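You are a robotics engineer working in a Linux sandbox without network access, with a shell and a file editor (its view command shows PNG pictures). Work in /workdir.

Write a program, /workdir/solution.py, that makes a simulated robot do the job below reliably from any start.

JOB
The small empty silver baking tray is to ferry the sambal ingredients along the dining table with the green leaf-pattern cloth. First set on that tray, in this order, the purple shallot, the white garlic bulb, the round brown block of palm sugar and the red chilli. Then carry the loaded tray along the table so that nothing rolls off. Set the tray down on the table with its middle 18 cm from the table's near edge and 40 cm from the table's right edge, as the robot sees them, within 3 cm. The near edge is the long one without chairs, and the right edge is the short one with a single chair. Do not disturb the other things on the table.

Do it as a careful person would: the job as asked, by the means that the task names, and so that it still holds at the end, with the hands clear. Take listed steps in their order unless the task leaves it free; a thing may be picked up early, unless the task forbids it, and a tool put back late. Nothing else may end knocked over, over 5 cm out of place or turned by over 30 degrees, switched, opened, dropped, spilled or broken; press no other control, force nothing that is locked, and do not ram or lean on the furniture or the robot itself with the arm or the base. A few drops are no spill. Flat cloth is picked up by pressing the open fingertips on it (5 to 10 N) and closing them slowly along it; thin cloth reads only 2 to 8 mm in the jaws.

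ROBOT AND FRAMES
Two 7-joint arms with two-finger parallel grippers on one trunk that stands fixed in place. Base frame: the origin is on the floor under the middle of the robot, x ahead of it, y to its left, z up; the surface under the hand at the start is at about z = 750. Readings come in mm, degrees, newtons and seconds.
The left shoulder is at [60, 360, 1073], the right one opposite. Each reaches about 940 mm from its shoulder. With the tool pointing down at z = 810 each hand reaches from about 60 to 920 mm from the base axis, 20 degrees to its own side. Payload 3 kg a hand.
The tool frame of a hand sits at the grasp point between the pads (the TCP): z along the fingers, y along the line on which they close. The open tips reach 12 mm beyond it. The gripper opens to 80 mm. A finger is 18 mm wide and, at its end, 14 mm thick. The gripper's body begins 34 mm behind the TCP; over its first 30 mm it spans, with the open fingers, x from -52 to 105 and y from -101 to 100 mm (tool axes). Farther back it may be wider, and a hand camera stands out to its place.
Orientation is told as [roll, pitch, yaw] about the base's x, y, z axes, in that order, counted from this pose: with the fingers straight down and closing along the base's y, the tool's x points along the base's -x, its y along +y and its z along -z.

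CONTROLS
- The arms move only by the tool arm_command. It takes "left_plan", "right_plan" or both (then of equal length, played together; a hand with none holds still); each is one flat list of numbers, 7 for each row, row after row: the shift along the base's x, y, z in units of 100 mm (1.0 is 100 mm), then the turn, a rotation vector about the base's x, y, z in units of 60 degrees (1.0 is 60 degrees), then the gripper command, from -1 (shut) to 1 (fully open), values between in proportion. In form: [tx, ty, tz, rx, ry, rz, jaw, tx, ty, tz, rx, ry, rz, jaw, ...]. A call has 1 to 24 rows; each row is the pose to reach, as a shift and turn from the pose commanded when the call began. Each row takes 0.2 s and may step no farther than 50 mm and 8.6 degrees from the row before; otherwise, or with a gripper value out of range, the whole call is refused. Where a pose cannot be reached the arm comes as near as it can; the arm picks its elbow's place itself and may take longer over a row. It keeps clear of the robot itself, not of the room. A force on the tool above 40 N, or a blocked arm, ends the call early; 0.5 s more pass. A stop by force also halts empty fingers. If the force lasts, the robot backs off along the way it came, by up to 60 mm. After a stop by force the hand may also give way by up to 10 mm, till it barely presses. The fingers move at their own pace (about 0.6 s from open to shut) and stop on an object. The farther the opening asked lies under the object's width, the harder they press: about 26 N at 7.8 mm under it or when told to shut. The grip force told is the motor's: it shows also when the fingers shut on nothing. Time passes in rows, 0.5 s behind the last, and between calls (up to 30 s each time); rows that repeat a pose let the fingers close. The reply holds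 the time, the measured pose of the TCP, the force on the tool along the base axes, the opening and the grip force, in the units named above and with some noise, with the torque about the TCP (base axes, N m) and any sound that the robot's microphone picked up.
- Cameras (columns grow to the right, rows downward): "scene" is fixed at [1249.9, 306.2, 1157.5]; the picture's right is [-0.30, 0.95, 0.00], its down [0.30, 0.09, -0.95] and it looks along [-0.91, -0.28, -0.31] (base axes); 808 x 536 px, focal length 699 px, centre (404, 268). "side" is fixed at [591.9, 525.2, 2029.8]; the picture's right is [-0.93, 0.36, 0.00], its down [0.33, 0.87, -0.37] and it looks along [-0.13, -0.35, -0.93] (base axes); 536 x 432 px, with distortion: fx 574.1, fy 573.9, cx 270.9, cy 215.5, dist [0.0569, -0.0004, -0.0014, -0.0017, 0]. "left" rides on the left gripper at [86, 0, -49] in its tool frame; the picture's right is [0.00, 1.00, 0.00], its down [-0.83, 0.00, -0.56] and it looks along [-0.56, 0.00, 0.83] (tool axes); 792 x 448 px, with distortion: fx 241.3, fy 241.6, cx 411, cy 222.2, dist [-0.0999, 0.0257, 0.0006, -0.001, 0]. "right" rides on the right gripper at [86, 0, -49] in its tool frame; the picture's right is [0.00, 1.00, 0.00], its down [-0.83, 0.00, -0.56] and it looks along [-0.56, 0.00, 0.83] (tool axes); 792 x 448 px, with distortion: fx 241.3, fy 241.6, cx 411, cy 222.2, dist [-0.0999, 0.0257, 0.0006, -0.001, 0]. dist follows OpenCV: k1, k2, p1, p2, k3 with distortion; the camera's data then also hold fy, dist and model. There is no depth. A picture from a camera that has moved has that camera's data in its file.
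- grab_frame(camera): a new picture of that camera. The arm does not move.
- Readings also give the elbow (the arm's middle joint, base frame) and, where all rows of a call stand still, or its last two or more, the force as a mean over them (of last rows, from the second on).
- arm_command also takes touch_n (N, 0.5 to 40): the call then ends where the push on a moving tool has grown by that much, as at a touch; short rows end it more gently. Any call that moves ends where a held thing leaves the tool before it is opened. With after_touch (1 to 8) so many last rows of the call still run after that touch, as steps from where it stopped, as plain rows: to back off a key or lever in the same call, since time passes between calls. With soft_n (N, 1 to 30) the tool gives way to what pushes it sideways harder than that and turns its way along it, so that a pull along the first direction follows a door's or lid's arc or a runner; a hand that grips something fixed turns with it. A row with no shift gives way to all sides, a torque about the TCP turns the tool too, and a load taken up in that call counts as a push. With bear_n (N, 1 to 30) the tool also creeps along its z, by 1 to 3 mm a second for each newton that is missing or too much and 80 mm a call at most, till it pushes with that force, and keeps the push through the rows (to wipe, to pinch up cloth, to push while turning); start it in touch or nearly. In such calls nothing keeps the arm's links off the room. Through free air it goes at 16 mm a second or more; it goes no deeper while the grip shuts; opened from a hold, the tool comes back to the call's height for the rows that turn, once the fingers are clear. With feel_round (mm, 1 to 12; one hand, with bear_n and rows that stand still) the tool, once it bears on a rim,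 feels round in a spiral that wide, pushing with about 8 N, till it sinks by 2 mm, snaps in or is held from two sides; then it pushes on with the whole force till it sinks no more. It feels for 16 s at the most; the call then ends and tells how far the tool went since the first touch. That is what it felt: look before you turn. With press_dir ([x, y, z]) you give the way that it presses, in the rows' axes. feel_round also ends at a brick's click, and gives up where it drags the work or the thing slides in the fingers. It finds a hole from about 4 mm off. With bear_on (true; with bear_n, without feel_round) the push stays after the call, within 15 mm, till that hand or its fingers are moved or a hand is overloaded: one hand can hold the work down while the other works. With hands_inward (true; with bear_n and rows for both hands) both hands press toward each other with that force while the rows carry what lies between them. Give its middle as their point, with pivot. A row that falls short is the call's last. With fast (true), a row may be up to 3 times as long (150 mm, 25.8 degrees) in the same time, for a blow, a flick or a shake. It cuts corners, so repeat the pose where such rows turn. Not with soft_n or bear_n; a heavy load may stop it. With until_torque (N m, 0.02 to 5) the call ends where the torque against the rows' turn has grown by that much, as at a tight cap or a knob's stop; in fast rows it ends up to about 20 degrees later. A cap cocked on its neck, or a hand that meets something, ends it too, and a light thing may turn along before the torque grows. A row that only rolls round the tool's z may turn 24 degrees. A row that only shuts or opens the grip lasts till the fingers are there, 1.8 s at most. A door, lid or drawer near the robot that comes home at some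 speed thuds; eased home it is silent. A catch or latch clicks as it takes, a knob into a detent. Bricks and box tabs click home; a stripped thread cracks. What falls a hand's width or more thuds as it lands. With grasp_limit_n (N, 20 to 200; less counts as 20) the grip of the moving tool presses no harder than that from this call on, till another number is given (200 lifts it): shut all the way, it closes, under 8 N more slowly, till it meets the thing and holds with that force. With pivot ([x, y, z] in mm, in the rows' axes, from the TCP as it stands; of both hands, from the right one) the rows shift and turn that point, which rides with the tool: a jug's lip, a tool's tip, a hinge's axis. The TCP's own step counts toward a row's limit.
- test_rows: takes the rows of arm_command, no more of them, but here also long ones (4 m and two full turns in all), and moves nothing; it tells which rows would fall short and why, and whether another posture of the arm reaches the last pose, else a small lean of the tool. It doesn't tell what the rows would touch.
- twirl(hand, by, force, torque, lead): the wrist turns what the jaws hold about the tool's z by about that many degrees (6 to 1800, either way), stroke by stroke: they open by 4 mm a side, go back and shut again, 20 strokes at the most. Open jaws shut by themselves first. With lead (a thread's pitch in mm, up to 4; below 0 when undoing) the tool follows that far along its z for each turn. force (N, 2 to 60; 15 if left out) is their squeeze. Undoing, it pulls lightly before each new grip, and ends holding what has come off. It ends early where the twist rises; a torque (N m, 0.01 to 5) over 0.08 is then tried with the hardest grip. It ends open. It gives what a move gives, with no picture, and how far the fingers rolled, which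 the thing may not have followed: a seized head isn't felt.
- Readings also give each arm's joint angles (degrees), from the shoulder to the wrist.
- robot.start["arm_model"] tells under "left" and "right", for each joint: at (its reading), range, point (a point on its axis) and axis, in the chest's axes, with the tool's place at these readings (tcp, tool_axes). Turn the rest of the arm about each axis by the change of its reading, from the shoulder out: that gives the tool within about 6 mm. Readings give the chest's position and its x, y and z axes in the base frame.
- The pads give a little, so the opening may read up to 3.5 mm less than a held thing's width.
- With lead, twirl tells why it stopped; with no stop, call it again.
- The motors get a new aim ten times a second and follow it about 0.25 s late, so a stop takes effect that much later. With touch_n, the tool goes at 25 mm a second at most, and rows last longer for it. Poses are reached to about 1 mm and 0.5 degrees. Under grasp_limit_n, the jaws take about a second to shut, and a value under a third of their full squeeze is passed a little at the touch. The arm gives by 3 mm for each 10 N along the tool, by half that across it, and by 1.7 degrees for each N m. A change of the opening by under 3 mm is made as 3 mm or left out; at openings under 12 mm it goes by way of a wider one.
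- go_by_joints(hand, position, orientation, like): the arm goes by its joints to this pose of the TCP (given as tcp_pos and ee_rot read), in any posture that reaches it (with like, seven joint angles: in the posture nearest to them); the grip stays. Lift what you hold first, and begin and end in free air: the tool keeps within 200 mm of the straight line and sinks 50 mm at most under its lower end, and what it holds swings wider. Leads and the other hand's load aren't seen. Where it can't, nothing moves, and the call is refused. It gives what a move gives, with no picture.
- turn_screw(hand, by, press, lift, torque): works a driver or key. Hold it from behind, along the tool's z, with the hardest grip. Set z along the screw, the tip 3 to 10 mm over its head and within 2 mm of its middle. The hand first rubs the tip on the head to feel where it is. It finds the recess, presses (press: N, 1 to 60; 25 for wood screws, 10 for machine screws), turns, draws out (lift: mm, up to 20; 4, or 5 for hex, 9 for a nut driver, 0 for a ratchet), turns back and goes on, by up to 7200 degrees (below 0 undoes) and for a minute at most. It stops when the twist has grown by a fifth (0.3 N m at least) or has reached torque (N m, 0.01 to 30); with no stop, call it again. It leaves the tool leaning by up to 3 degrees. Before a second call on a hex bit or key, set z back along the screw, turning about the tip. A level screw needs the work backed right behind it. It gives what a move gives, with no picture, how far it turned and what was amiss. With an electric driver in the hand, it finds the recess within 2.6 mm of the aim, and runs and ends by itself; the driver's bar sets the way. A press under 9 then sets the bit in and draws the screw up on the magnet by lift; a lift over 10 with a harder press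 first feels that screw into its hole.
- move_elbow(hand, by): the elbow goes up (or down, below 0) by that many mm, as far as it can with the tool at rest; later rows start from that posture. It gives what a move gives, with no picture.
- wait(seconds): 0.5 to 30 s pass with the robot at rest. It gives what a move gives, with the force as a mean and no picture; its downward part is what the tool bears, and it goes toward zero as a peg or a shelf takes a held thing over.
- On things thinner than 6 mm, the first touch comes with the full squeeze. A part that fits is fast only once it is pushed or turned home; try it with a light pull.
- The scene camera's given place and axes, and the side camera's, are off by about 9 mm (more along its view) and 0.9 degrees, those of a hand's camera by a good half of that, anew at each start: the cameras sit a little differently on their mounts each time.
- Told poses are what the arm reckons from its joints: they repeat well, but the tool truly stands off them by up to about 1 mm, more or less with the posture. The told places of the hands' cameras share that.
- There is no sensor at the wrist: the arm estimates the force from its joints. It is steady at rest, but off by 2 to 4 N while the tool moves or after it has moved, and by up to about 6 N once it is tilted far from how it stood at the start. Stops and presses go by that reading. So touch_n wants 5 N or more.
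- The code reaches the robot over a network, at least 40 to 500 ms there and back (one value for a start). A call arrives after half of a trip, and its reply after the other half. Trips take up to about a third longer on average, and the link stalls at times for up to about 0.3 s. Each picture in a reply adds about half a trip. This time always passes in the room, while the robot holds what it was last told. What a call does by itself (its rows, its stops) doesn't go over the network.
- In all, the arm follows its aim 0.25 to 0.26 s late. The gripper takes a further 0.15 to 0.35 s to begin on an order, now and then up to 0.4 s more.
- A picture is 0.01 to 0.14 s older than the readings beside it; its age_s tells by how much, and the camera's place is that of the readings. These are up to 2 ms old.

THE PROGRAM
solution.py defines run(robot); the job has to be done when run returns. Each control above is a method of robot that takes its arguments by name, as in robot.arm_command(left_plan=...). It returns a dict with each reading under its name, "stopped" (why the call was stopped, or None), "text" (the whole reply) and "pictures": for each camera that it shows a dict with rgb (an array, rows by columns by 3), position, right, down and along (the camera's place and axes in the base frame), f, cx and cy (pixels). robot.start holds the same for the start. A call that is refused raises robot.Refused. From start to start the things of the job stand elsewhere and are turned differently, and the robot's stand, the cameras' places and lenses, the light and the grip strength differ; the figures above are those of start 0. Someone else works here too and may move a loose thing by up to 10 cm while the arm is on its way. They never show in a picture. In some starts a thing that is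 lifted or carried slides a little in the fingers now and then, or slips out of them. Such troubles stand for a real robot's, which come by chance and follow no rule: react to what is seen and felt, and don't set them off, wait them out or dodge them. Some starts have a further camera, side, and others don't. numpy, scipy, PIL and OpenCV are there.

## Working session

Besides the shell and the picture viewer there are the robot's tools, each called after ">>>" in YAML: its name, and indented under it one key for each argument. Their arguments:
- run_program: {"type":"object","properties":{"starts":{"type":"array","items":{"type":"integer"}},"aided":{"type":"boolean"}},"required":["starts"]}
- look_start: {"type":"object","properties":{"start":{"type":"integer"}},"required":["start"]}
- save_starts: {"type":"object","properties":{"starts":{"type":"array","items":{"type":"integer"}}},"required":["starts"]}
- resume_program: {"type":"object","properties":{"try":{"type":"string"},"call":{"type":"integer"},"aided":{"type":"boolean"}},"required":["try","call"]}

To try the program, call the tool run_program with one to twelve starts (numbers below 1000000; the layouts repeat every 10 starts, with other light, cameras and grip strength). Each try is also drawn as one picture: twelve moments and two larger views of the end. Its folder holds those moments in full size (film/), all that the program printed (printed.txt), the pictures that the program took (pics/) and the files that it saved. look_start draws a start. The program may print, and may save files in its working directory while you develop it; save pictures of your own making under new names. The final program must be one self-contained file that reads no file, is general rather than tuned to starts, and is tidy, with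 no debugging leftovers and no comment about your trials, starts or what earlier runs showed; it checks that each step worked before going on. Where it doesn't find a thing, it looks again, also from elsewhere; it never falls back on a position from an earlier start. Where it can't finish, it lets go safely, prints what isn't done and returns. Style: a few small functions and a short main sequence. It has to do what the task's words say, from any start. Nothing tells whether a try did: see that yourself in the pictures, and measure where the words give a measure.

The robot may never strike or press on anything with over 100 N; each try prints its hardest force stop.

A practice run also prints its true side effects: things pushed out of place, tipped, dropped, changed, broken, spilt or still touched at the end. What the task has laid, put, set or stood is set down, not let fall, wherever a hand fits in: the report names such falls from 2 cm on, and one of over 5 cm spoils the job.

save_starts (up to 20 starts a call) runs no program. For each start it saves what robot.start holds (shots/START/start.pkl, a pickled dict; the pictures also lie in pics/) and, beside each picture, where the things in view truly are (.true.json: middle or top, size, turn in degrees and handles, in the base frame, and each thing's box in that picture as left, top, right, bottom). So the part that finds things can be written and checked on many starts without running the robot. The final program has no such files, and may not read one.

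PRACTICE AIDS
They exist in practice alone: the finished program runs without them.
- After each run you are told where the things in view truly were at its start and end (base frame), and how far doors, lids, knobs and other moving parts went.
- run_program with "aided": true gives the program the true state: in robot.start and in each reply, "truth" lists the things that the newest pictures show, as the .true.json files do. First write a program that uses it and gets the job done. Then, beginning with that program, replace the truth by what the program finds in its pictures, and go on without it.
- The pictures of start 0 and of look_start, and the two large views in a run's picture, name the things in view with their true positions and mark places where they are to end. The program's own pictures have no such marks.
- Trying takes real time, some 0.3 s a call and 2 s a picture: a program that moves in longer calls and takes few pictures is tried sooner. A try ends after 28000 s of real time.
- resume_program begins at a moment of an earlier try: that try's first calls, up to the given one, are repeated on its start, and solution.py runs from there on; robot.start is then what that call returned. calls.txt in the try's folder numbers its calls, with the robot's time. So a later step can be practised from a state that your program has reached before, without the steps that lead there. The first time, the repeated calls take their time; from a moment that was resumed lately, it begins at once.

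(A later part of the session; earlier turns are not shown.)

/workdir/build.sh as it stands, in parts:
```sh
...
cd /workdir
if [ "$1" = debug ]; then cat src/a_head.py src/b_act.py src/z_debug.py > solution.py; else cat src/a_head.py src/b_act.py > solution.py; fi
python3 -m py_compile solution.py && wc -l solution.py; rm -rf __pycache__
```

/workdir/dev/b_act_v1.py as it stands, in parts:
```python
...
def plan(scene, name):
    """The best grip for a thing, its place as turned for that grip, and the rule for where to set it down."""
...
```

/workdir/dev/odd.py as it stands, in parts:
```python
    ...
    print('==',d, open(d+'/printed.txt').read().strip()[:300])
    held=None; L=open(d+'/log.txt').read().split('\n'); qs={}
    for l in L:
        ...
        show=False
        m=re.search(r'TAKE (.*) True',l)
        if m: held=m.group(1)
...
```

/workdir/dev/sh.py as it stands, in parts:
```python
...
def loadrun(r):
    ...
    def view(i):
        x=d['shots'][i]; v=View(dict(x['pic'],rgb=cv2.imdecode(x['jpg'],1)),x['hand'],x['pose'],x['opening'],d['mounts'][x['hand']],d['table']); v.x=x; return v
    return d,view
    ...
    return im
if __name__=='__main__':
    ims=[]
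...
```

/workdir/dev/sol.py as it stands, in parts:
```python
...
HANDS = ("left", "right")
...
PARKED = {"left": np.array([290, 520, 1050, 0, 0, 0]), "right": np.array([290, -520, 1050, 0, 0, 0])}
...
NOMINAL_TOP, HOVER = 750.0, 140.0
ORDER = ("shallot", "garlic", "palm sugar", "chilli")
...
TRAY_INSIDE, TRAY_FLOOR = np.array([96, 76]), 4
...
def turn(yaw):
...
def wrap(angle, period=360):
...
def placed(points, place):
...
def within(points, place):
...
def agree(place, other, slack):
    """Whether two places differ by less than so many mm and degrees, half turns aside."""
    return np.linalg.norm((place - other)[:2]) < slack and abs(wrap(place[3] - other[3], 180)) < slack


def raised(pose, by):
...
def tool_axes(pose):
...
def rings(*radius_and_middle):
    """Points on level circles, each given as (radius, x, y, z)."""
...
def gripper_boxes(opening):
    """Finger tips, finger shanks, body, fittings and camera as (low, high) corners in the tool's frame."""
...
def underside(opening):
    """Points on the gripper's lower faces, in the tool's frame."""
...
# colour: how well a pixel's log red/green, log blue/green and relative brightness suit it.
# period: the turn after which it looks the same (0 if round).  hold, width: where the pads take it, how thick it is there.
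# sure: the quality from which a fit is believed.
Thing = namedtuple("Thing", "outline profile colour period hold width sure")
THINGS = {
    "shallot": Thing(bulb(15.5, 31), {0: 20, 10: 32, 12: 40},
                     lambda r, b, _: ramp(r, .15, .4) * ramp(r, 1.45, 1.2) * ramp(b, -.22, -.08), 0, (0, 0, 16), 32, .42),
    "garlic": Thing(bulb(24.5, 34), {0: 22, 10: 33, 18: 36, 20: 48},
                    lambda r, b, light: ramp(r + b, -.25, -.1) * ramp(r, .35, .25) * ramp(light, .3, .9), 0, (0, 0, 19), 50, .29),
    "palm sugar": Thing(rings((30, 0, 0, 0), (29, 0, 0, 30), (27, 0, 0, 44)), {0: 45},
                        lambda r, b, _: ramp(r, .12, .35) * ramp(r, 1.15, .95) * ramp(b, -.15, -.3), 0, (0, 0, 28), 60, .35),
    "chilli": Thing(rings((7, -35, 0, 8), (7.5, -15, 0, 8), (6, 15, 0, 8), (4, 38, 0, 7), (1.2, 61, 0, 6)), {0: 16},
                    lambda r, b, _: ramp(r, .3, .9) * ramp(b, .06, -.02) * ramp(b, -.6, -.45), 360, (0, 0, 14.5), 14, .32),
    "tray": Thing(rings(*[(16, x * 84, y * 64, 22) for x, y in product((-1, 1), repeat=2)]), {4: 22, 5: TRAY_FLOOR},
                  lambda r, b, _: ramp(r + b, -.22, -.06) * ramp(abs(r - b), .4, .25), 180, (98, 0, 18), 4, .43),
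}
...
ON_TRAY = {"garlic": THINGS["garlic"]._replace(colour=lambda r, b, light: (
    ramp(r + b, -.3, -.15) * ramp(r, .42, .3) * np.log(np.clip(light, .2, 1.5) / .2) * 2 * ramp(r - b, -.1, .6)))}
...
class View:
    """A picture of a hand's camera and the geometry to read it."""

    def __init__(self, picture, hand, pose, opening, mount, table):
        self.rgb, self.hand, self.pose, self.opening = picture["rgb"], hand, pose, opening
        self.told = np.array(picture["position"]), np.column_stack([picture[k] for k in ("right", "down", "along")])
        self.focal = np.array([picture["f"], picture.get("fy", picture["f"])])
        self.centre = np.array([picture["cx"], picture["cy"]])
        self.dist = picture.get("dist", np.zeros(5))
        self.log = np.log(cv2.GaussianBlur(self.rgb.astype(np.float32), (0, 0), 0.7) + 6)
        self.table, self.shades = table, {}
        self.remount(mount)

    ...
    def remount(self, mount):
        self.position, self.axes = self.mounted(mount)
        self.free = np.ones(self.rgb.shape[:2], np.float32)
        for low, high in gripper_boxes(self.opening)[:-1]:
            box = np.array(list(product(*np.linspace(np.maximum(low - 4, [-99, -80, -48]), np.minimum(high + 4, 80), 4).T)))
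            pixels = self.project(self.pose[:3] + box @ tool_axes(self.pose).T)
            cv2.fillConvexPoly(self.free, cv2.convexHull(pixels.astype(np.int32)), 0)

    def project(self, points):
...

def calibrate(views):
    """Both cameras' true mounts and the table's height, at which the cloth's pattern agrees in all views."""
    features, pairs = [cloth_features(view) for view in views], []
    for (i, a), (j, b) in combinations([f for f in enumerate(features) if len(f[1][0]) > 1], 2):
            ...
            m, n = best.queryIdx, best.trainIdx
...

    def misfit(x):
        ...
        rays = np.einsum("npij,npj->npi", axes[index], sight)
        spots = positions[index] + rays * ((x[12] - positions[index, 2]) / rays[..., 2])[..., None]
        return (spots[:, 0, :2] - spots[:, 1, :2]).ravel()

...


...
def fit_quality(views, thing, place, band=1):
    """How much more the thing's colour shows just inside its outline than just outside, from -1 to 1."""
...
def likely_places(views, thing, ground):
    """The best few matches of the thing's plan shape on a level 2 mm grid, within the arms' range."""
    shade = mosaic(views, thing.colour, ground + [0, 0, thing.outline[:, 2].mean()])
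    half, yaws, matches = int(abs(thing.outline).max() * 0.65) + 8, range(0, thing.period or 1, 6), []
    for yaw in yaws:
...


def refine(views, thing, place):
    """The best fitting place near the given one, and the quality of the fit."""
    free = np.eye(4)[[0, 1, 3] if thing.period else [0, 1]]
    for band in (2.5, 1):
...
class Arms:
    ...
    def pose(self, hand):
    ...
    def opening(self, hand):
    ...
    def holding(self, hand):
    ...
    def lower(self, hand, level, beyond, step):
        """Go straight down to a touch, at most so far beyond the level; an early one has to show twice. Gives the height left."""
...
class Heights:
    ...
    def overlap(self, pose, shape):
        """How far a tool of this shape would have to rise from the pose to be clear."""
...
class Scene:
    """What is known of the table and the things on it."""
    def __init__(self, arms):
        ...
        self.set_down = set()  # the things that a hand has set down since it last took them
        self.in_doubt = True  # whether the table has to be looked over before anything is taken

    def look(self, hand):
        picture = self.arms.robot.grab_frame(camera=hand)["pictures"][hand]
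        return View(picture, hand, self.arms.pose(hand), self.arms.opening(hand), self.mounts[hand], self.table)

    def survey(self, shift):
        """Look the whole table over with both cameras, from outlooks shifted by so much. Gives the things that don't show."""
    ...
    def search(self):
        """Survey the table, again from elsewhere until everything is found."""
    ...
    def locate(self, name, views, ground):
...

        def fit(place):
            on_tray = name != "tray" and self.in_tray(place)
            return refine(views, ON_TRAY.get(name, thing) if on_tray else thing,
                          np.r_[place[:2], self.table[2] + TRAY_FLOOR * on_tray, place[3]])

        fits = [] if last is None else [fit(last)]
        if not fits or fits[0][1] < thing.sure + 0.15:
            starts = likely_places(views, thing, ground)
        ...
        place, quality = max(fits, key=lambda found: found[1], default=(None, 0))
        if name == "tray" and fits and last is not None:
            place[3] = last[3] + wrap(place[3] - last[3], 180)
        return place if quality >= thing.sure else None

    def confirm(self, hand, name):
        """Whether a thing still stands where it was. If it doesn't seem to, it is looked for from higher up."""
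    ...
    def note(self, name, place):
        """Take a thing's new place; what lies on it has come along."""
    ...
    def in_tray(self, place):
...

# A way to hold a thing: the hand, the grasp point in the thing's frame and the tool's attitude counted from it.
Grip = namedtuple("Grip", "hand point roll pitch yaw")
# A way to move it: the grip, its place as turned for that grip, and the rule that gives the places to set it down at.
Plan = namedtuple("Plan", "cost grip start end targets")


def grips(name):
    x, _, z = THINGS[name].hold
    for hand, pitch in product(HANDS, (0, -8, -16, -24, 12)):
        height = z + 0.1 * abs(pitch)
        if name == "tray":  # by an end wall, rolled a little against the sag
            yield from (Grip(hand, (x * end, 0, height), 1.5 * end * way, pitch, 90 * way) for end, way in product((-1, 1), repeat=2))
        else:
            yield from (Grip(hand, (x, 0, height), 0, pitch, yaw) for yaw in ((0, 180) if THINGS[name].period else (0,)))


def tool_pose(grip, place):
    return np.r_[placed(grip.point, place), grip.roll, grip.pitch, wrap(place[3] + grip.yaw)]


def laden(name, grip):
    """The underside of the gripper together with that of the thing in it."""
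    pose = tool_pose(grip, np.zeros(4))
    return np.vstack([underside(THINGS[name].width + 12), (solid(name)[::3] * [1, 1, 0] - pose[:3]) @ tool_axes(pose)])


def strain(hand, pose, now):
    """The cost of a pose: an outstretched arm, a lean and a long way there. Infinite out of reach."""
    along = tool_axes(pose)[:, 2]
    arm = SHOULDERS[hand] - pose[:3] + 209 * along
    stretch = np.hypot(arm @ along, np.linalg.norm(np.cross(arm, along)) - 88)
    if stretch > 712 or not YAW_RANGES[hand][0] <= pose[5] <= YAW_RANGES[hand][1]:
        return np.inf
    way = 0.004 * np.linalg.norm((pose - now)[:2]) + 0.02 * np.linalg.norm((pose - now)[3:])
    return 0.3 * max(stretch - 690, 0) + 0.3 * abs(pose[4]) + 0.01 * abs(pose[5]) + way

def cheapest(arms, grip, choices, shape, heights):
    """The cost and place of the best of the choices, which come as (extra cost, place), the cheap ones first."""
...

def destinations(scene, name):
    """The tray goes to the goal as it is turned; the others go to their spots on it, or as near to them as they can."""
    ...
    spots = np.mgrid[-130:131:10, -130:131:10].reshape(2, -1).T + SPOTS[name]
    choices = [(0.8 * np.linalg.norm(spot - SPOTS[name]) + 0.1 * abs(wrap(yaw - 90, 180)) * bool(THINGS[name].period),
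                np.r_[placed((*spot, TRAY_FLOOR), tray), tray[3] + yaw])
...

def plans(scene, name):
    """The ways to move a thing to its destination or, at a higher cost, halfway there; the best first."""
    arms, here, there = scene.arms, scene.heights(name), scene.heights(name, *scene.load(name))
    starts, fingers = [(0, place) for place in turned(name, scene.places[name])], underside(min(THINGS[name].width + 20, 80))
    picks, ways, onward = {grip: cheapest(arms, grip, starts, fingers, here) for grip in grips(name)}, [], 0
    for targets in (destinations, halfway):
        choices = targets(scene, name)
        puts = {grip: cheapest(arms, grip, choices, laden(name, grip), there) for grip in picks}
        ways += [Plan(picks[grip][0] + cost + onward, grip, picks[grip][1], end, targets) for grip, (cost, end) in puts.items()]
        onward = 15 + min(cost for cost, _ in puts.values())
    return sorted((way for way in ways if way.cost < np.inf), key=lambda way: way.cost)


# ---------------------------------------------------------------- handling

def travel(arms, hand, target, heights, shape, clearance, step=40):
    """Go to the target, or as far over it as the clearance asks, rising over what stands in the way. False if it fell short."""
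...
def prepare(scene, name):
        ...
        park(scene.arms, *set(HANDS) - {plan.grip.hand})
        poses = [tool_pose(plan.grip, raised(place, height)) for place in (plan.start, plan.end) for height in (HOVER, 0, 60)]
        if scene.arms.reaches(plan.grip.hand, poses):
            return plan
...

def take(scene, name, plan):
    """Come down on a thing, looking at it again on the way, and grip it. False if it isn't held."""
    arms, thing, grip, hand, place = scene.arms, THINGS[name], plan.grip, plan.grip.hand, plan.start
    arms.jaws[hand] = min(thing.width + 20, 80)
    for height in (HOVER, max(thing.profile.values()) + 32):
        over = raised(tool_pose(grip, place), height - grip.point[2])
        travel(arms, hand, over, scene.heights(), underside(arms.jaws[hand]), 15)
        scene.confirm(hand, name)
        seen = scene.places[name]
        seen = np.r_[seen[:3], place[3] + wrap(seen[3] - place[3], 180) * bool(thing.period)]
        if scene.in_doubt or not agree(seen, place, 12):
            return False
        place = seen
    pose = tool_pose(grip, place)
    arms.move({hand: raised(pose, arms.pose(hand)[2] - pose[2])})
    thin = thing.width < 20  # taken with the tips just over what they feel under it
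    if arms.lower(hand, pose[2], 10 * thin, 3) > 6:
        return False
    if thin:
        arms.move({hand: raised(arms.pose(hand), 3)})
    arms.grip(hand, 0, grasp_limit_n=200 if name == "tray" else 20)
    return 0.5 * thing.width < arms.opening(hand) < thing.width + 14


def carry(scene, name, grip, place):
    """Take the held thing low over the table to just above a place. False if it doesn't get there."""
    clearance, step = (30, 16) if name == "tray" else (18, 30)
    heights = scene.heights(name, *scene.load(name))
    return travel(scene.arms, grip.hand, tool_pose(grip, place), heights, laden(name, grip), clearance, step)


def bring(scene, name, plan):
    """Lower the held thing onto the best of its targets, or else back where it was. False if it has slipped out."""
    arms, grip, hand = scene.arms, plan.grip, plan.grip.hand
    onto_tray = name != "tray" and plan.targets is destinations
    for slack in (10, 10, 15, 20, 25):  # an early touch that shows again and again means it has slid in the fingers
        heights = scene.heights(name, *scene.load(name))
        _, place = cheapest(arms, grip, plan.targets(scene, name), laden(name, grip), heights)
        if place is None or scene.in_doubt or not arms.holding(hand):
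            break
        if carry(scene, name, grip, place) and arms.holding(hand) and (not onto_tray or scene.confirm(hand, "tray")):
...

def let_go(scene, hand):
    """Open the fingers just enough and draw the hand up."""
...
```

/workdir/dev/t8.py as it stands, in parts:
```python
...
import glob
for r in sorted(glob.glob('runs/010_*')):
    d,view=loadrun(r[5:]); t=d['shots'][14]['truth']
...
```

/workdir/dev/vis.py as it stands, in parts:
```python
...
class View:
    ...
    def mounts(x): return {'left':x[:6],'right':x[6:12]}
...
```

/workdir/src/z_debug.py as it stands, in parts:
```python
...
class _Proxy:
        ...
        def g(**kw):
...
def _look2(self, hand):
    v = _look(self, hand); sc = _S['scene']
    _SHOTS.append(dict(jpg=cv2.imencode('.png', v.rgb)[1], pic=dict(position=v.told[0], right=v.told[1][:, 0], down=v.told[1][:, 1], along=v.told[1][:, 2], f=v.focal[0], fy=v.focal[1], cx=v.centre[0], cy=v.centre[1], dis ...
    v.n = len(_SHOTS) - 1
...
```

View /workdir/dev/m1.png

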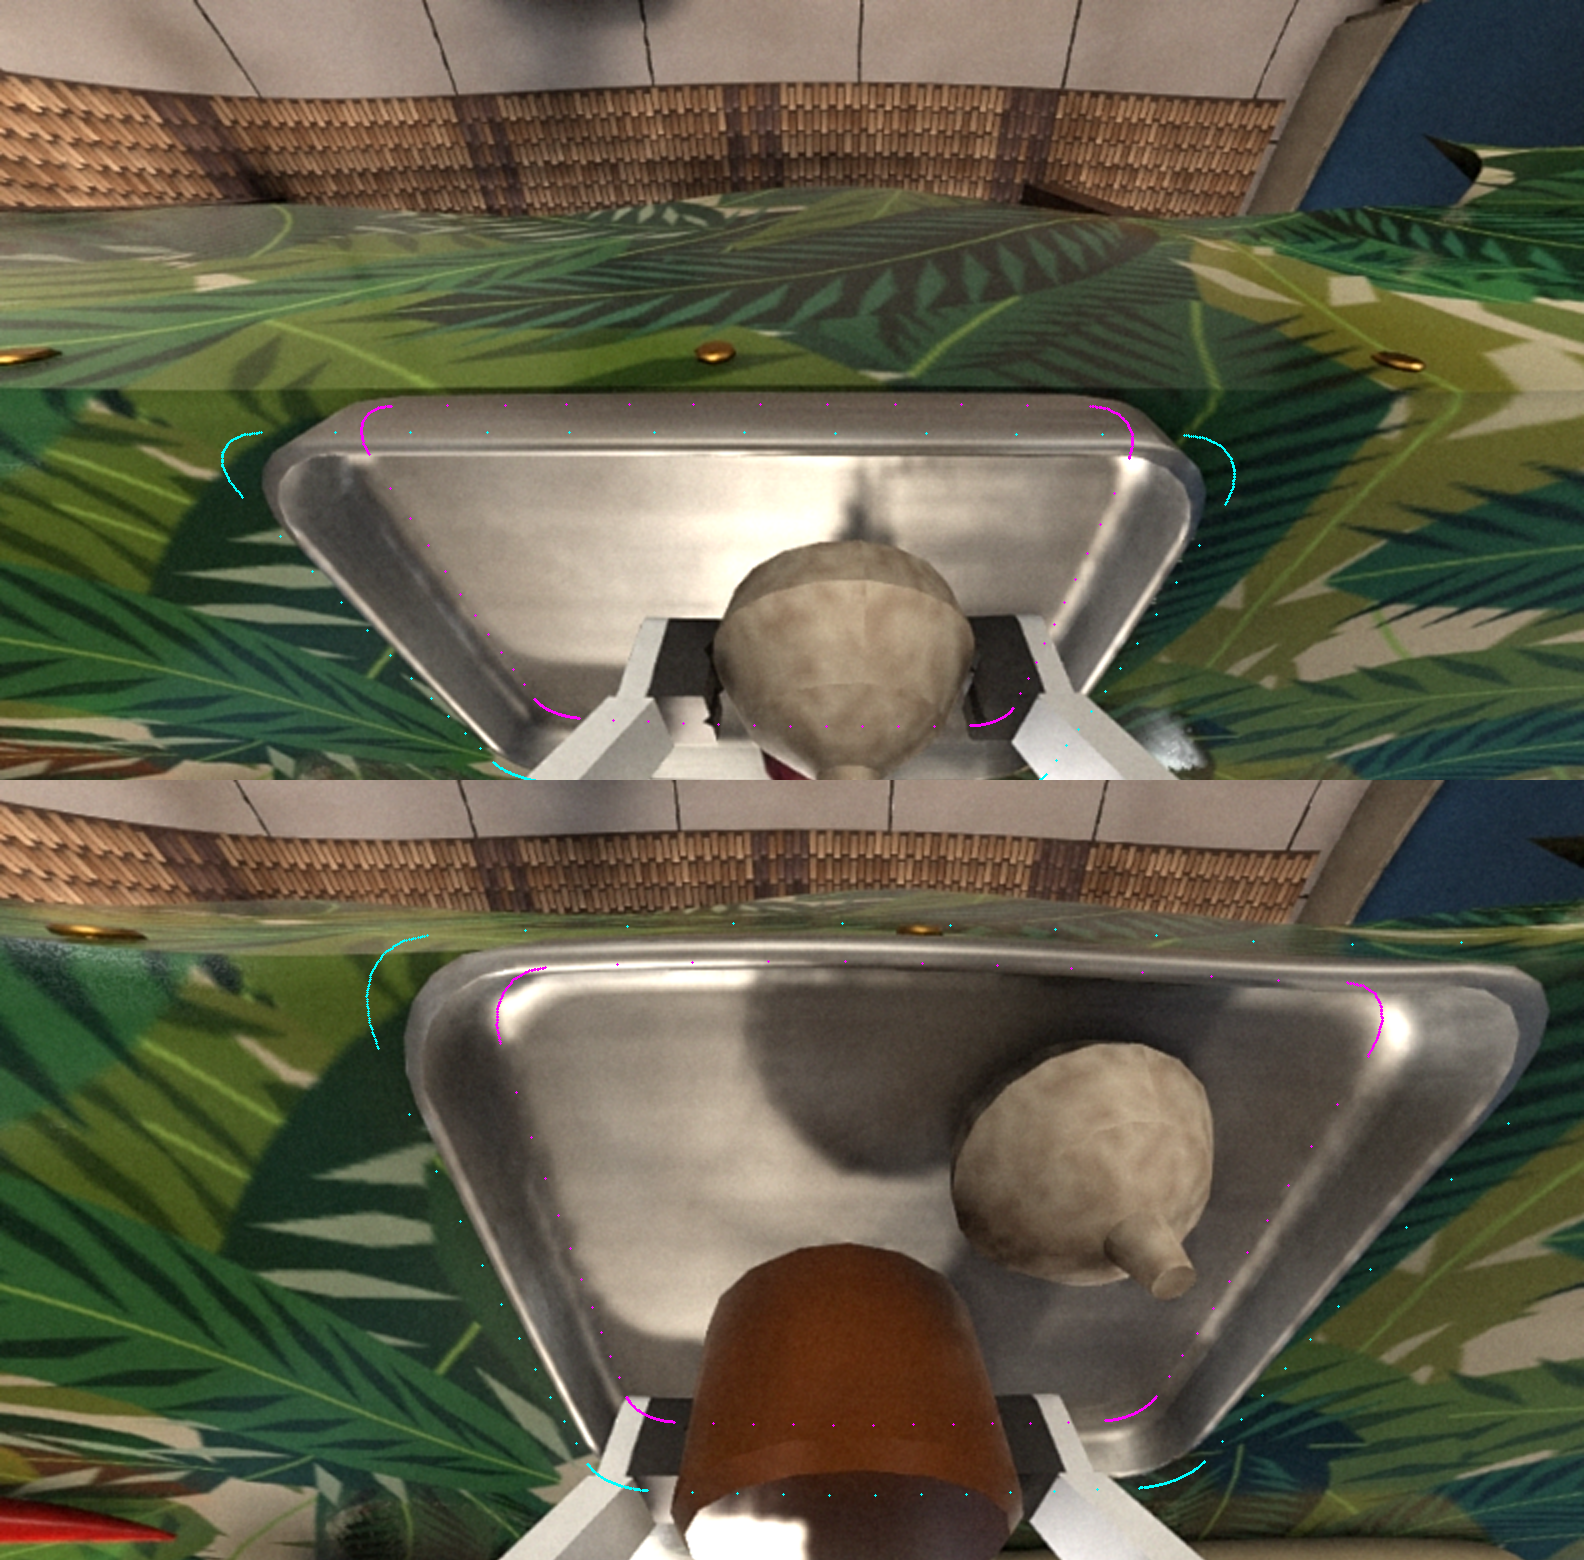

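```bash
cd /workdir && nproc && cat > dev/t10.py <<'EOF'
import sys,re,glob; sys.path.insert(0,'dev')
from sh import *
import inspect
from multiprocessing import Pool
src=inspect.getsource(sol.calibrate).replace('def calibrate(views)','def cal_fixed(views, top)').replace('x[12] - positions','top - positions')
exec(src,sol.__dict__)
def job(r):
    cv2.setNumThreads(1)
    d,view=loadrun(r[5:]); V=[view(i) for i in range(12)]
    for v in V: v.table=None; v.remount(np.zeros(6))
    m,_=sol.cal_fixed(V,750.)
    held=None; L=[]
    for l in open(r+'/log.txt'):
        k=re.search(r'TAKE (.*) True',l)
        if k: held=k.group(1)
        if 'BRING' in l: held=None
        k=re.search(r'locate tray #(\d+)\+1 ',l)
        if k: L.append((int(k.group(1)),held))
    return r,m,L,d['mounts'],d['table'][2]
if __name__=='__main__':
    out=Pool(4).map(job,sorted(glob.glob('runs/010_*')))
    pickle.dump(out,open('dev/fixed.pkl','wb'))
    for r,m,L,m0,t in out: print(r,round(t,1),[np.round(m[h]-m0[h],2).tolist() for h in HANDS])
EOF
python3 dev/t10.py
```

```text
2
runs/010_start22 751.1 [[0.03, -0.49, 0.92, -0.01, 0.0, -0.0], [-0.03, -0.51, 0.92, -0.01, -0.0, -0.0]]
runs/010_start23 748.9 [[-0.01, 0.46, -0.88, 0.01, -0.0, 0.0], [0.01, 0.46, -0.88, 0.01, 0.0, 0.0]]
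runs/010_start24 753.3 [[0.01, -1.46, 2.61, -0.05, 0.01, -0.0], [-0.15, -1.77, 2.53, -0.1, -0.01, 0.02]]
runs/010_start25 751.6 [[0.03, -0.66, 1.33, -0.01, 0.0, -0.0], [-0.06, -0.69, 1.34, -0.02, -0.0, -0.01]]
runs/010_start26 748.0 [[-0.04, 0.83, -1.54, 0.02, -0.01, 0.01], [0.04, 0.82, -1.61, 0.02, 0.0, 0.01]]
runs/010_start27 750.4 [[0.01, -0.18, 0.35, -0.0, 0.0, -0.0], [-0.01, -0.17, 0.36, -0.0, -0.0, -0.0]]
runs/010_start28 751.9 [[0.05, -0.78, 1.55, -0.02, 0.01, -0.0], [0.03, -0.72, 1.55, -0.01, -0.01, -0.01]]
runs/010_start29 749.2 [[-0.0, 0.29, -0.6, 0.0, -0.0, -0.0], [0.02, 0.31, -0.61, 0.0, 0.0, 0.0]]
```

```bash
cd /workdir && cat > dev/t11.py <<'EOF'
import sys,re,glob; sys.path.insert(0,'dev')
from sh import *
def mask_held(v,name):
    w={'chilli':(65,12,12)}.get(name,(THINGS[name].width/2+3,)*2+(30,))
    box=np.array(list(product(*[(-a,a) for a in w])))
    cv2.fillConvexPoly(v.free,cv2.convexHull(v.project(v.pose[:3]+box@tool_axes(v.pose).T).astype(np.int32)),0)
def load(mask=True):
    S=[]
    for r,m,L,m0,t in pickle.load(open('dev/fixed.pkl','rb')):
        d,view=loadrun(r[5:])
        for i,held in L:
            v=view(i); tr=v.x['truth']['cake tin']
            if held and mask: mask_held(v,held)
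            S.append((r,i,held,v,np.r_[tr['centre'][:2],d['table'][2],tr['yaw']]))
    return S
def tray(a,b,h,c,e,rad=16):
    return THINGS['tray']._replace(outline=rings(*[(rad,x*(a-rad),y*(b-rad),h) for x,y in product((-1,1),repeat=2)],*[(14,x*(c-14),y*(e-14),0) for x,y in product((-1,1),repeat=2)]))
if __name__=='__main__':
    S=load(); print(len(S))
    for r in sorted({s[0] for s in S}):
        T=[s for s in S if s[0]==r]
        f=lambda x:-np.mean([fit_quality([v],tray(*x),p) for _,_,_,v,p in T])
        b=minimize(f,[100,80,21,95,75],method='Nelder-Mead',options=dict(initial_simplex=np.array([100,80,21,95,75])+2*np.eye(6,5,-1),xatol=.2,fatol=.001))
        print(r,b.x,round(-b.fun,3),round(-f([100,80,22,20,20]),3),round(-f([100,80,22,96,76]),3),round(-f([99.5,79.5,20.5,96,76]),3))
EOF
python3 dev/t11.py
```

```text
71
runs/010_start22 [99.1 81.  21.3 97.7 70.6] 0.683 0.569 0.597 0.593
runs/010_start23 [99.4 79.8 21.7 97.  70.9] 0.714 0.633 0.63 0.589
runs/010_start24 [98.2 78.4 21.2 97.1 73. ] 0.525 0.378 0.375 0.499
runs/010_start25 [98.6 78.1 22.2 97.3 75.9] 0.503 0.401 0.402 0.468
runs/010_start26 [98.1 77.1 23.2 96.7 74.5] 0.479 0.429 0.426 0.43
runs/010_start27 [99.7 79.3 21.7 97.4 68. ] 0.707 0.63 0.622 0.602
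runs/010_start28 [98.7 80.6 21.1 96.8 73.6] 0.657 0.544 0.537 0.597
runs/010_start29 [99.5 80.3 21.7 95.8 76.3] 0.524 0.503 0.501 0.437
```

```bash
cd /workdir && cat > dev/t12.py <<'EOF'
import sys; sys.path.insert(0,'dev')
from t11 import *
def ref(views,thing,place,bands):
    free=np.eye(4)[[0,1,3]]
    for band in bands:
        best=minimize(lambda x:-fit_quality(views,thing,place+x@free,band),np.zeros(3),method="Nelder-Mead",options=dict(initial_simplex=3*band*np.eye(4,3,-1),xatol=.3,fatol=.002))
        place=place+best.x@free
    return place,-best.fun
S=load(); rng=np.random.default_rng(0)
for shape,bands in (((100,80,22,20,20),(2.5,1)),((99,79,21.5,97,74),(2.5,1)),((99,79,21.5,97,74),(2.5,1.7)),((99,79,21.5,97,74),(2.5,))):
    T=tray(*shape); E=[];Q=[];low=[]
    for r,i,held,v,p in S:
        q,ql=ref([v],T,p+[1,1,0,0],bands); E.append([np.linalg.norm((q-p)[:2]),abs(wrap(q[3]-p[3],180))]); Q.append(ql); low.append(v.pose[2]<870)
    E,Q,low=np.array(E),np.array(Q),np.array(low)
    print(shape,bands)
    for m in (low,~low): print('   n',m.sum(),'err',np.percentile(E[m,0],[50,90,100]),'yaw',np.percentile(E[m,1],[50,90,100]),'q',np.round(np.percentile(Q[m],[0,10,50])*100))
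    print('   worst',[(S[k][0][-2:],S[k][1],S[k][2],round(E[k,0]),round(Q[k],2)) for k in np.argsort(-E[:,0])[:4]],[(S[k][0][-2:],S[k][1],S[k][2],round(Q[k],2)) for k in np.argsort(Q)[:5]])
    F=[]
    for r,i,held,v,p in S:
        if v.pose[2]<870:
            for dist in (20,40,80):
                a=rng.uniform(0,7); st=p+[dist*np.cos(a),dist*np.sin(a),0,0]; q,ql=ref([v],T,st,bands)
                if agree(q,st,9): F.append((dist,round(ql,2)))
    print('   false agree',sorted(F,key=lambda f:-f[1])[:8],'of',3*low.sum())
EOF
python3 dev/t12.py
```

```text
(100, 80, 22, 20, 20) (2.5, 1)
   n 42 err [ 2.3  7.3 11.1] yaw [0.3 1.9 5.6] q [20. 25. 53.]
   n 29 err [1.8 3.4 6.8] yaw [0.3 1.  3.1] q [35. 53. 73.]
   worst [('25', 24, 'palm sugar', 11, np.float64(0.49)), ('26', 22, 'palm sugar', 9, np.float64(0.55)), ('24', 24, 'palm sugar', 9, np.float64(0.29)), ('25', 43, None, 9, np.float64(0.2))] [('25', 43, None, np.float64(0.2)), ('26', 26, 'chilli', np.float64(0.22)), ('29', 65, None, np.float64(0.23)), ('24', 45, None, np.float64(0.24)), ('24', 18, 'garlic', np.float64(0.25))]
   false agree [(20, np.float64(0.51)), (20, np.float64(0.39)), (20, np.float64(0.32)), (20, np.float64(0.32)), (40, np.float64(0.3)), (20, np.float64(0.3)), (40, np.float64(0.2)), (80, np.float64(0.2))] of 126
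(99, 79, 21.5, 97, 74) (2.5, 1)
   n 42 err [ 2.6  4.6 11.4] yaw [0.3 0.9 4. ] q [20. 31. 62.]
   n 29 err [1.4 2.6 5.4] yaw [0.3 0.5 1.2] q [52. 64. 77.]
   worst [('25', 43, None, 11, np.float64(0.2)), ('24', 24, 'palm sugar', 6, np.float64(0.35)), ('28', 18, 'garlic', 6, np.float64(0.67)), ('24', 26, 'palm sugar', 5, np.float64(0.84))] [('25', 43, None, np.float64(0.2)), ('24', 45, None, np.float64(0.24)), ('29', 65, None, np.float64(0.25)), ('26', 42, None, np.float64(0.29)), ('26', 26, 'chilli', np.float64(0.31))]
   false agree [(20, np.float64(0.48)), (20, np.float64(0.36)), (20, np.float64(0.32)), (20, np.float64(0.31)), (40, np.float64(0.27)), (20, np.float64(0.24)), (40, np.float64(0.21)), (20, np.float64(0.16))] of 126
(99, 79, 21.5, 97, 74) (2.5, 1.7)
   n 42 err [ 2.3  6.5 15.1] yaw [0.3 0.9 2.8] q [22. 33. 64.]
   n 29 err [1.6 4.3 7.3] yaw [0.3 0.8 2.3] q [53. 69. 87.]
   worst [('25', 43, None, 15, np.float64(0.22)), ('24', 24, 'palm sugar', 8, np.float64(0.47)), ('25', 24, 'palm sugar', 8, np.float64(0.68)), ('24', 26, 'palm sugar', 7, np.float64(0.89))] [('25', 43, None, np.float64(0.22)), ('24', 45, None, np.float64(0.25)), ('29', 65, None, np.float64(0.27)), ('26', 26, 'chilli', np.float64(0.3)), ('26', 42, None, np.float64(0.32))]
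   false agree [(20, np.float64(0.58)), (40, np.float64(0.43)), (80, np.float64(0.31)), (80, np.float64(0.27)), (40, np.float64(0.25)), (40, np.float64(0.21)), (20, np.float64(0.08)), (80, np.float64(0.07))] of 126
(99, 79, 21.5, 97, 74) (2.5,)
   n 42 err [2.1 5.3 9.2] yaw [0.6 1.7 3.7] q [21. 30. 61.]
   n 29 err [1.5 4.  6.4] yaw [0.3 0.8 3.1] q [52. 68. 92.]
   worst [('24', 24, 'palm sugar', 9, np.float64(0.49)), ('24', 18, 'garlic', 8, np.float64(0.48)), ('29', 50, 'chilli', 7, np.float64(0.3)), ('25', 43, None, 7, np.float64(0.21))] [('25', 43, None, np.float64(0.21)), ('24', 45, None, np.float64(0.26)), ('29', 65, None, np.float64(0.26)), ('26', 26, 'chilli', np.float64(0.28)), ('29', 50, 'chilli', np.float64(0.3))]
   false agree [(20, np.float64(0.64)), (20, np.float64(0.59)), (40, np.float64(0.47)), (20, np.float64(0.46)), (20, np.float64(0.41)), (80, np.float64(0.4)), (80, np.float64(0.34)), (20, np.float64(0.24))] of 126
```

```bash
cd /workdir && python3 - <<'EOF'
def sub(s, a, b):
    assert s.count(a) == 1, (s.count(a), a)
    return s.replace(a, b)
s = open('src/a_head.py').read()
s = sub(s, '''    return np.linalg.norm((place - other)[:2]) < slack and abs(wrap(place[3] - other[3], 180)) < slack''',
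 '''    return np.linalg.norm(place[:2] - other[:2]) < slack and abs(wrap(place[-1] - other[-1], 180)) < slack''')
s = sub(s, 'Whether two places differ', 'Whether two places or poses differ')
s = sub(s, '''# period: the turn after which it looks the same (0 if round).  hold, width: where the pads take it, how thick it is there.
# sure: the quality from which a fit is believed.
Thing = namedtuple("Thing", "outline profile colour period hold width sure")''', '''# period: the turn after which it looks the same.  hold, width: the height at which the pads take it, and its thickness there.
# sure: the quality from which a fit is believed.
Thing = namedtuple("Thing", "outline profile colour period hold width sure")
ROUND = 1''')
s = sub(s, '0, (0, 0, 16), 32', 'ROUND, 16, 32')
s = sub(s, '0, (0, 0, 19), 50', 'ROUND, 19, 50')
s = sub(s, '0, (0, 0, 28), 60', 'ROUND, 28, 60')
s = sub(s, '360, (0, 0, 14.5), 14', '360, 14.5, 14')
s = sub(s, '180, (98, 0, 18), 4, .43', '180, 18, 4, .4')
s = sub(s, '''rings(*[(16, x * 84, y * 64, 22) for x, y in product((-1, 1), repeat=2)]), {4: 22, 5: TRAY_FLOOR},''',
 '''rings(*product([16], (-83, 83), (-63, 63), [21.5]), *product([14], (-83, 83), (-60, 60), [0])), {4: 22, 5: TRAY_FLOOR},''')
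s = sub(s, '''    def __init__(self, picture, hand, pose, opening, mount, table):
        self.rgb, self.hand, self.pose, self.opening = picture["rgb"], hand, pose, opening''', '''    def __init__(self, picture, hand, pose, blinds, mount, table):
        self.rgb, self.hand, self.pose, self.blinds = picture["rgb"], hand, pose, blinds''')
s = sub(s, '''"""A picture of a hand's camera and the geometry to read it."""''', '''"""A picture of a hand's camera and the geometry to read it. Blinds are boxes in the tool's frame that block the sight."""''')
s = sub(s, 'for low, high in gripper_boxes(self.opening)[:-1]:', 'for low, high in self.blinds:')
s = sub(s, 'range(0, thing.period or 1, 6)', 'range(0, thing.period, 6)')
s = sub(s, '[[0, 1, 3] if thing.period else [0, 1]]', '[[0, 1] if thing.period == ROUND else [0, 1, 3]]')
s = sub(s, 'thing.outline[:, 2].mean()])\n', 'np.median(thing.outline[:, 2])])\n') if False else s
open('src/a_head.py', 'w').write(s)

s = open('src/b_act.py').read()
s = sub(s, '''        picture = self.arms.robot.grab_frame(camera=hand)["pictures"][hand]
        return View(picture, hand, self.arms.pose(hand), self.arms.opening(hand), self.mounts[hand], self.table)''',
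'''        arms, half = self.arms, self.arms.opening(hand) / 2
        blinds = [*gripper_boxes(2 * half)[:-1]] + arms.holding(hand) * [np.array([(-half, -half, -25), (half, half, 25)])]
        picture = arms.robot.grab_frame(camera=hand)["pictures"][hand]
        return View(picture, hand, arms.pose(hand), blinds, self.mounts[hand], self.table)''')
s = sub(s, '''        self.in_doubt = True  # whether''', '''        self.misses = []  # the poses at which a hand met something unforeseen or gripped nothing
        self.in_doubt = True  # whether''')
s = sub(s, '''        def fit(place):
            on_tray = name != "tray" and self.in_tray(place)
            return refine(views, ON_TRAY.get(name, thing) if on_tray else thing,
                          np.r_[place[:2], self.table[2] + TRAY_FLOOR * on_tray, place[3]])

        fits = [] if last is None else [fit(last)]
        if not fits or fits[0][1] < thing.sure + 0.15:''', '''        def fit(start):
            on_tray = name != "tray" and self.in_tray(start)
            place, quality = refine(views, ON_TRAY.get(name, thing) if on_tray else thing,
                                    np.r_[start[:2], self.table[2] + TRAY_FLOOR * on_tray, start[3]])
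            if last is not None:
                place[3] = last[3] + wrap(place[3] - last[3], thing.period)
                quality += 0.1 * agree(place, last, 9)
            return place, quality

        fits = [] if last is None else [fit(last)]
        if not fits or fits[0][1] < thing.sure + 0.25:''')
s = sub(s, '''        if name == "tray" and fits and last is not None:
            place[3] = last[3] + wrap(place[3] - last[3], 180)
''', '')
a, b = s.index('# A way to hold a thing'), s.index('def laden(')
s = s[:a] + '''# A way to hold a thing: the hand, the grasp point in the thing's frame and the tool's attitude counted from it.
Grip = namedtuple("Grip", "hand point roll pitch yaw")
# A way to move it: the grip, the poses to take it and to leave it at, and the rule that gives the places to leave it at.
Plan = namedtuple("Plan", "cost grip start end targets")


def grips(name):
    for hand, pitch in product(HANDS, (0, -8, -16, -24, 12)):
        z = THINGS[name].hold + 0.1 * abs(pitch)
        if name == "tray":  # by an end wall, rolled a little against the sag
            yield from (Grip(hand, (98 * end, 0, z), 1.5 * end * way, pitch, 90 * way) for end, way in product((-1, 1), repeat=2))
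        elif name == "chilli":
            yield from (Grip(hand, (x, 0, z), 0, pitch, yaw) for x, yaw in product((0, -20, 18), (0, 180)))
        else:
            yield Grip(hand, (0, 0, z), 0, pitch, 0)


def tool_pose(grip, place, skew=0):
    return np.r_[placed(grip.point, place), grip.roll, grip.pitch, wrap(place[3] + grip.yaw + skew)]


def grasps(name, grip, place):
    """The poses to take a thing at, with their extra cost: a round one under any yaw, the chilli also askew."""
    if THINGS[name].period == ROUND:
        return [(0, tool_pose(grip, place, skew)) for skew in range(0, 360, 15)]
    skews = [0] if name == "tray" else [0, -12, 12, -24, 24, -36, 36]
    return [(0.25 * (abs(skew) + abs(grip.point[0]) * (name != "tray")), tool_pose(grip, place, skew)) for skew in skews]


def open_width(name):
    return min(THINGS[name].width + (28 if name == "chilli" else 20), 80)


''' + s[b:]
a, b = s.index('def cheapest('), s.index('def destinations(')
s = s[:a] + '''def cheapest(scene, hand, choices, shape, heights):
    """The cost and pose of the best of the choices, which come as (extra cost, pose), the cheap ones first."""
    best, now = (np.inf, None), scene.arms.pose(hand)
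    for extra, pose in choices:
        if extra >= best[0]:
            break
        cost = extra + strain(hand, pose, now)
        if cost < best[0]:
            cost += 1.5 * max(heights.overlap(pose, shape), 0) + 25 * sum(agree(pose, miss, 10) for miss in scene.misses)
            best = min(best, (cost, pose), key=lambda choice: choice[0])
    return best


def best_release(scene, name, grip, places, heights):
    """The cost and pose of the best of the places to leave a thing at."""
    return cheapest(scene, grip.hand, ((extra, tool_pose(grip, place)) for extra, place in places), laden(name, grip), heights)


''' + s[b:]
s = sub(s, '''0.1 * abs(wrap(yaw - 90, 180)) * bool(THINGS[name].period),''', '''0.1 * abs(wrap(yaw - 90, THINGS[name].period / 2)),''')
a, b = s.index('def plans('), s.index('# ---------------------------------------------------------------- handling')
s = s[:a] + '''def plans(scene, name):
    """The ways to move a thing to its destination or, at a higher cost, halfway there; the best first."""
    here, there, fingers = scene.heights(name), scene.heights(name, *scene.load(name)), underside(open_width(name))
    picks = {grip: cheapest(scene, grip.hand, grasps(name, grip, scene.places[name]), fingers, here) for grip in grips(name)}
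    ways, onward = [], 0
    for targets in (destinations, halfway):
        places = targets(scene, name)
        puts = {grip: best_release(scene, name, grip, places, there) for grip in picks}
        ways += [Plan(picks[grip][0] + cost + onward, grip, picks[grip][1], end, targets) for grip, (cost, end) in puts.items()]
        onward = 15 + min(cost for cost, _ in puts.values())
    return sorted((way for way in ways if way.cost < np.inf), key=lambda way: way.cost)


''' + s[b:]
s = sub(s, '''        poses = [tool_pose(plan.grip, raised(place, height)) for place in (plan.start, plan.end) for height in (HOVER, 0, 60)]
''', '''        poses = [raised(pose, height) for pose in (plan.start, plan.end) for height in (HOVER, 0, 60)]
''')
a, b = s.index('def take('), s.index('def let_go(')
s = s[:a] + '''def take(scene, name, plan):
    """Come down on a thing, looking at it again on the way, and grip it. False if it isn't held."""
    arms, thing, grip, hand, pose = scene.arms, THINGS[name], plan.grip, plan.grip.hand, plan.start
    planned = scene.places[name]
    arms.jaws[hand] = open_width(name)
    for height in (HOVER, max(thing.profile.values()) + 32):
        arrived = travel(arms, hand, raised(pose, height - grip.point[2]), scene.heights(), underside(arms.jaws[hand]), 15)
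        scene.confirm(hand, name)
        if not arrived or scene.in_doubt or not agree(scene.places[name], planned, 14):
            return False
        pose = tool_pose(grip, scene.places[name], plan.start[5] - grip.yaw - planned[3])
    arms.move({hand: raised(pose, arms.pose(hand)[2] - pose[2])})
    thin = thing.width < 20  # taken with the tips just over what they feel under it
    if arms.lower(hand, pose[2], 10 * thin, 3) < 6:
        if thin:
            arms.move({hand: raised(arms.pose(hand), 3)})
        arms.grip(hand, 0, grasp_limit_n=200 if name == "tray" else 20)
        if 0.5 * thing.width < arms.opening(hand) < thing.width + 14:
            return True
    scene.misses.append(pose)
    scene.in_doubt = True
    return False


def carry(scene, name, grip, pose):
    """Take the held thing low over the table to just above a pose. False if it doesn't get there."""
    clearance, step = (25, 16) if name == "tray" else (18, 30)
    heights = scene.heights(name, *scene.load(name))
    return travel(scene.arms, grip.hand, pose, heights, laden(name, grip), clearance, step) and scene.arms.holding(grip.hand)


def bring(scene, name, plan):
    """Lower the held thing onto the best of its targets, or else back where it was. False if it has slipped out."""
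    arms, grip, hand = scene.arms, plan.grip, plan.grip.hand
    onto_tray = name != "tray" and plan.targets is destinations
    for slack in (10, 10, 15, 20, 25):  # an early touch that shows again and again means it has slid in the fingers
        _, pose = best_release(scene, name, grip, plan.targets(scene, name), scene.heights(name, *scene.load(name)))
        if pose is None or scene.in_doubt or not arms.holding(hand):
            break
        if carry(scene, name, grip, pose) and (not onto_tray or scene.confirm(hand, "tray")):
            if arms.lower(hand, pose[2], 8, 2) < slack:
                return arms.holding(hand)
            scene.misses.append(pose)
    if arms.holding(hand):
        carry(scene, name, grip, plan.start)
        arms.lower(hand, plan.start[2], 8, 2)
    return arms.holding(hand)


''' + s[b:]
open('src/b_act.py', 'w').write(s)

s = open('src/z_debug.py').read()
s = sub(s, 'opening=v.opening', 'opening=self.arms.opening(hand), blinds=v.blinds')
open('src/z_debug.py', 'w').write(s)
s = open('dev/sh.py').read()
s = sub(s, "x['opening'],d['mounts']", "x.get('blinds') or list(gripper_boxes(x['opening'])[:-1]),d['mounts']")
open('dev/sh.py', 'w').write(s)
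EOF
cat src/a_head.py src/b_act.py > dev/sol.py
cat > dev/t13.py <<'EOF'
# offline: survey + planner on the first 12 shots of runs
import sys,time; sys.path.insert(0,'dev')
from sh import *
class FakeArms(Arms):
    def __init__(s): s.p=dict(PARKED); s.jaws=dict.fromkeys(HANDS,80)
    def pose(s,h): return np.array(s.p[h],float)
    def rise(s,*a): pass
    def move(s,*a,**k): return True
def scene_of(r):
    d,view=loadrun(r); V=iter([view(i) for i in range(12)])
    sc=Scene(FakeArms()); sc.look=lambda h: next(V); sc.table=d['table']; sc.mounts=d['mounts']
    print(r,'missing',sc.survey((0,0,0))); return sc
if __name__=='__main__':
  for r in sys.argv[1:]:
    sc=scene_of(r); pickle.dump((sc.table,sc.clutter,sc.places),open(f'dev/scene{int(r.split("start")[1])%10}.pkl','wb'))
    for n in (*ORDER,'tray'):
      for _ in range(2):
        t=time.time(); p=plans(sc,n)[0]; t=time.time()-t; g=p.grip
        o1=sc.heights(n).overlap(p.start,underside(open_width(n))); o2=sc.heights(n,*sc.load(n)).overlap(p.end,laden(n,g))
        yaw=p.end[5]-g.yaw; e=np.r_[p.end[:3]-turn(yaw)@g.point,yaw]
        print(f'  {n:10s}',g.hand,g.point[0],f'{p.cost:.0f}',p.start,'skew',round(wrap(p.start[5]-g.yaw-sc.places[n][3])) if n=='chilli' else '',f'o {o1:.0f} ->',p.end,f'o {o2:.0f}',within(e[:3],np.r_[sc.places['tray'][:3],wrap(sc.places['tray'][3]+90,180)-90])[:2],p.targets.__name__[0],f'{t:.1f}s')
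        sc.note(n,e)
        if p.targets is destinations: break
EOF
python3 dev/t13.py 009_start0 009_start1 010_start2{2,3,4,5,6,7,8,9} | grep -v -e '^  shallot' -e '^  tray'
```

```text
009_start0 missing []
  garlic     left 0 4 [654.9 -42.5 770.7   0.    0.    0. ] skew  o -7 -> [452.  381.5 774.7   0.    0.   -0.1] o -0 [-22. -44.] d 0.5s
  palm sugar left 0 5 [573.3 112.  779.7   0.    0.    0. ] skew  o -16 -> [498.9 337.4 783.7   0.    0.   -0.1] o 1 [22.  3.] d 0.3s
  chilli     left 0 6 [ 468.9 -249.3  766.2    0.     0.     2.2] skew 0 o -3 -> [496.  423.4 770.2   0.    0.   -0.1] o 1 [-64.  -0.] d 8.1s
009_start1 missing []
  garlic     left 0 4 [ 501.4 -169.9  769.1    0.     0.     0. ] skew  o -7 -> [429.3 163.6 773.1   0.    0.    0.1] o 0 [-22. -44.] d 0.2s
  palm sugar left 0 6 [604.3 -18.2 778.1   0.    0.    0. ] skew  o -16 -> [476.4 119.7 782.1   0.    0.    0.1] o 1 [22.  3.] d 0.3s
  chilli     left 0 6 [424.1 -88.9 764.6   0.    0.    8.7] skew 0 o -2 -> [473.3 205.7 768.6   0.    0.    0.1] o 2 [-64.  -0.] d 2.1s
010_start22 missing []
  garlic     left 0 6 [588.1  -7.6 770.1   0.    0.   45. ] skew  o -7 -> [533.9 163.7 774.1   0.    0.    0.3] o 0 [-22. -44.] d 0.3s
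  palm sugar right 0 16 [ 828.4 -132.9  779.9    0.    -8.   -30. ] skew  o -2 -> [581.1 119.9 783.9   0.   -8.    0.3] o 1 [22.  3.] d 0.3s
  chilli     right 0 9 [ 661.1 -230.4  765.6    0.     0.    62.8] skew 0 o -2 -> [577.7 205.9 769.6   0.    0.    0.3] o 2 [-64.  -0.] d 1.9s
010_start23 missing []
  garlic     right 0 4 [ 467.2 -197.5  767.9    0.     0.     0. ] skew  o -7 -> [494.1 141.7 771.9   0.    0.    0.1] o -0 [-22. -44.] d 0.3s
  palm sugar right 0 5 [ 681.4 -107.   776.9    0.     0.     0. ] skew  o -16 -> [541.2  97.8 780.9   0.    0.    0.1] o -0 [22.  3.] d 0.2s
  chilli     right 0 8 [ 613.8 -210.3  763.4    0.     0.   -35.2] skew 0 o -3 -> [538.  183.8 767.4   0.    0.    0.1] o 1 [-64.   0.] d 1.9s
010_start24 missing []
  garlic     right 0 9 [ 600.8 -310.4  772.3    0.     0.     0. ] skew  o -7 -> [463.8 314.9 776.3   0.    0.   -0.2] o 0 [-22. -44.] d 0.3s
  palm sugar left 0 6 [ 520.8 -178.7  781.3    0.     0.     0. ] skew  o -16 -> [510.7 270.7 785.3   0.    0.   -0.2] o 1 [22.  3.] d 0.3s
  chilli     left 18 12 [642.7 -83.8 767.8   0.    0.   42.8] skew 0 o -2 -> [525.4 352.  771.8   0.    0.  -15.2] o 0 [-64.  -0.] d 8.1s
010_start25 missing []
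  garlic     right 0 14 [ 512.5 -336.9  771.4    0.    -8.    15. ] skew  o -7 -> [445.8 345.1 775.4   0.   -8.   15.3] o -0 [-22. -44.] d 0.3s
  palm sugar left 0 6 [599.9 152.8 779.6   0.    0.   30. ] skew  o -16 -> [493.  301.4 783.6   0.    0.    0.3] o 1 [22.  3.] d 0.3s
  chilli     left 0 9 [651.9 -12.9 766.1   0.    0.  -91.9] skew 0 o -3 -> [489.6 387.4 770.1   0.    0.    0.3] o 1 [-64.   0.] d 8.7s
010_start26 missing []
  garlic     left 0 4 [615.9   2.2 767.    0.    0.    0. ] skew  o -7 -> [454.2 202.5 771.    0.    0.   -0.6] o -0 [-22. -44.] d 0.2s
  palm sugar right 0 7 [ 610.3 -217.8  776.     0.     0.     0. ] skew  o -16 -> [500.7 158.  780.    0.    0.   -0.6] o 1 [22.  3.] d 0.3s
  chilli     right -20 22 [ 791.6 -145.1  763.3    0.    -8.   -49.1] skew -12 o -2 -> [517.9 238.6 767.3   0.   -8.  -15.6] o -0 [-64.   0.] d 2.0s
010_start27 missing []
  garlic     left 0 4 [ 574.4 -201.8  769.4    0.     0.     0. ] skew  o -7 -> [469.4 364.4 773.4   0.    0.    0.4] o -0 [-22. -44.] d 0.5s
  palm sugar left 0 5 [476.4  31.2 778.4   0.    0.    0. ] skew  o -16 -> [516.8 320.7 782.4   0.    0.    0.4] o 1 [22.  3.] d 0.4s
  chilli     right 0 23 [738.1 -99.8 764.9   0.    0.   37. ] skew 0 o -3 -> [ 488.2 -150.   764.9    0.     0.     7. ] o -0 [492.5 -28.9] h 9.4s
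  chilli     left -20 11 [ 508.1 -147.6  764.9    0.     0.     7. ] skew 0 o -3 -> [532.5 401.7 768.9   0.    0.  -14.6] o -0 [-64.  -0.] d 9.0s
010_start28 missing []
  garlic     left 0 4 [ 505.3 -167.   770.9    0.     0.     0. ] skew  o -7 -> [465.7 194.6 774.9   0.    0.    0.1] o -0 [-22. -44.] d 0.2s
  palm sugar left 0 6 [623.  -82.5 779.9   0.    0.    0. ] skew  o -16 -> [512.7 150.7 783.9   0.    0.    0.1] o 1 [22.  3.] d 0.4s
  chilli     right 18 13 [ 499.7 -294.7  766.4    0.     0.    83.3] skew 0 o -3 -> [527.  232.  770.4   0.    0.  -14.9] o -0 [-64.   0.] d 2.2s
010_start29 missing []
  garlic     left 0 4 [533.4 -37.1 768.2   0.    0.   30. ] skew  o -7 -> [409.7 363.8 772.2   0.    0.    0.3] o 0 [-22. -44.] d 0.3s
  palm sugar left 0 5 [537.6  56.9 777.2   0.    0.    0. ] skew  o -16 -> [456.9 320.  781.2   0.    0.    0.3] o 1 [22.  3.] d 0.3s
  chilli     left -20 41 [ 643.3 -146.7  763.7    0.     0.    56.2] skew -12 o 17 -> [472.8 400.9 767.7   0.    0.  -14.7] o 0 [-64.   0.] d 9.8s
```

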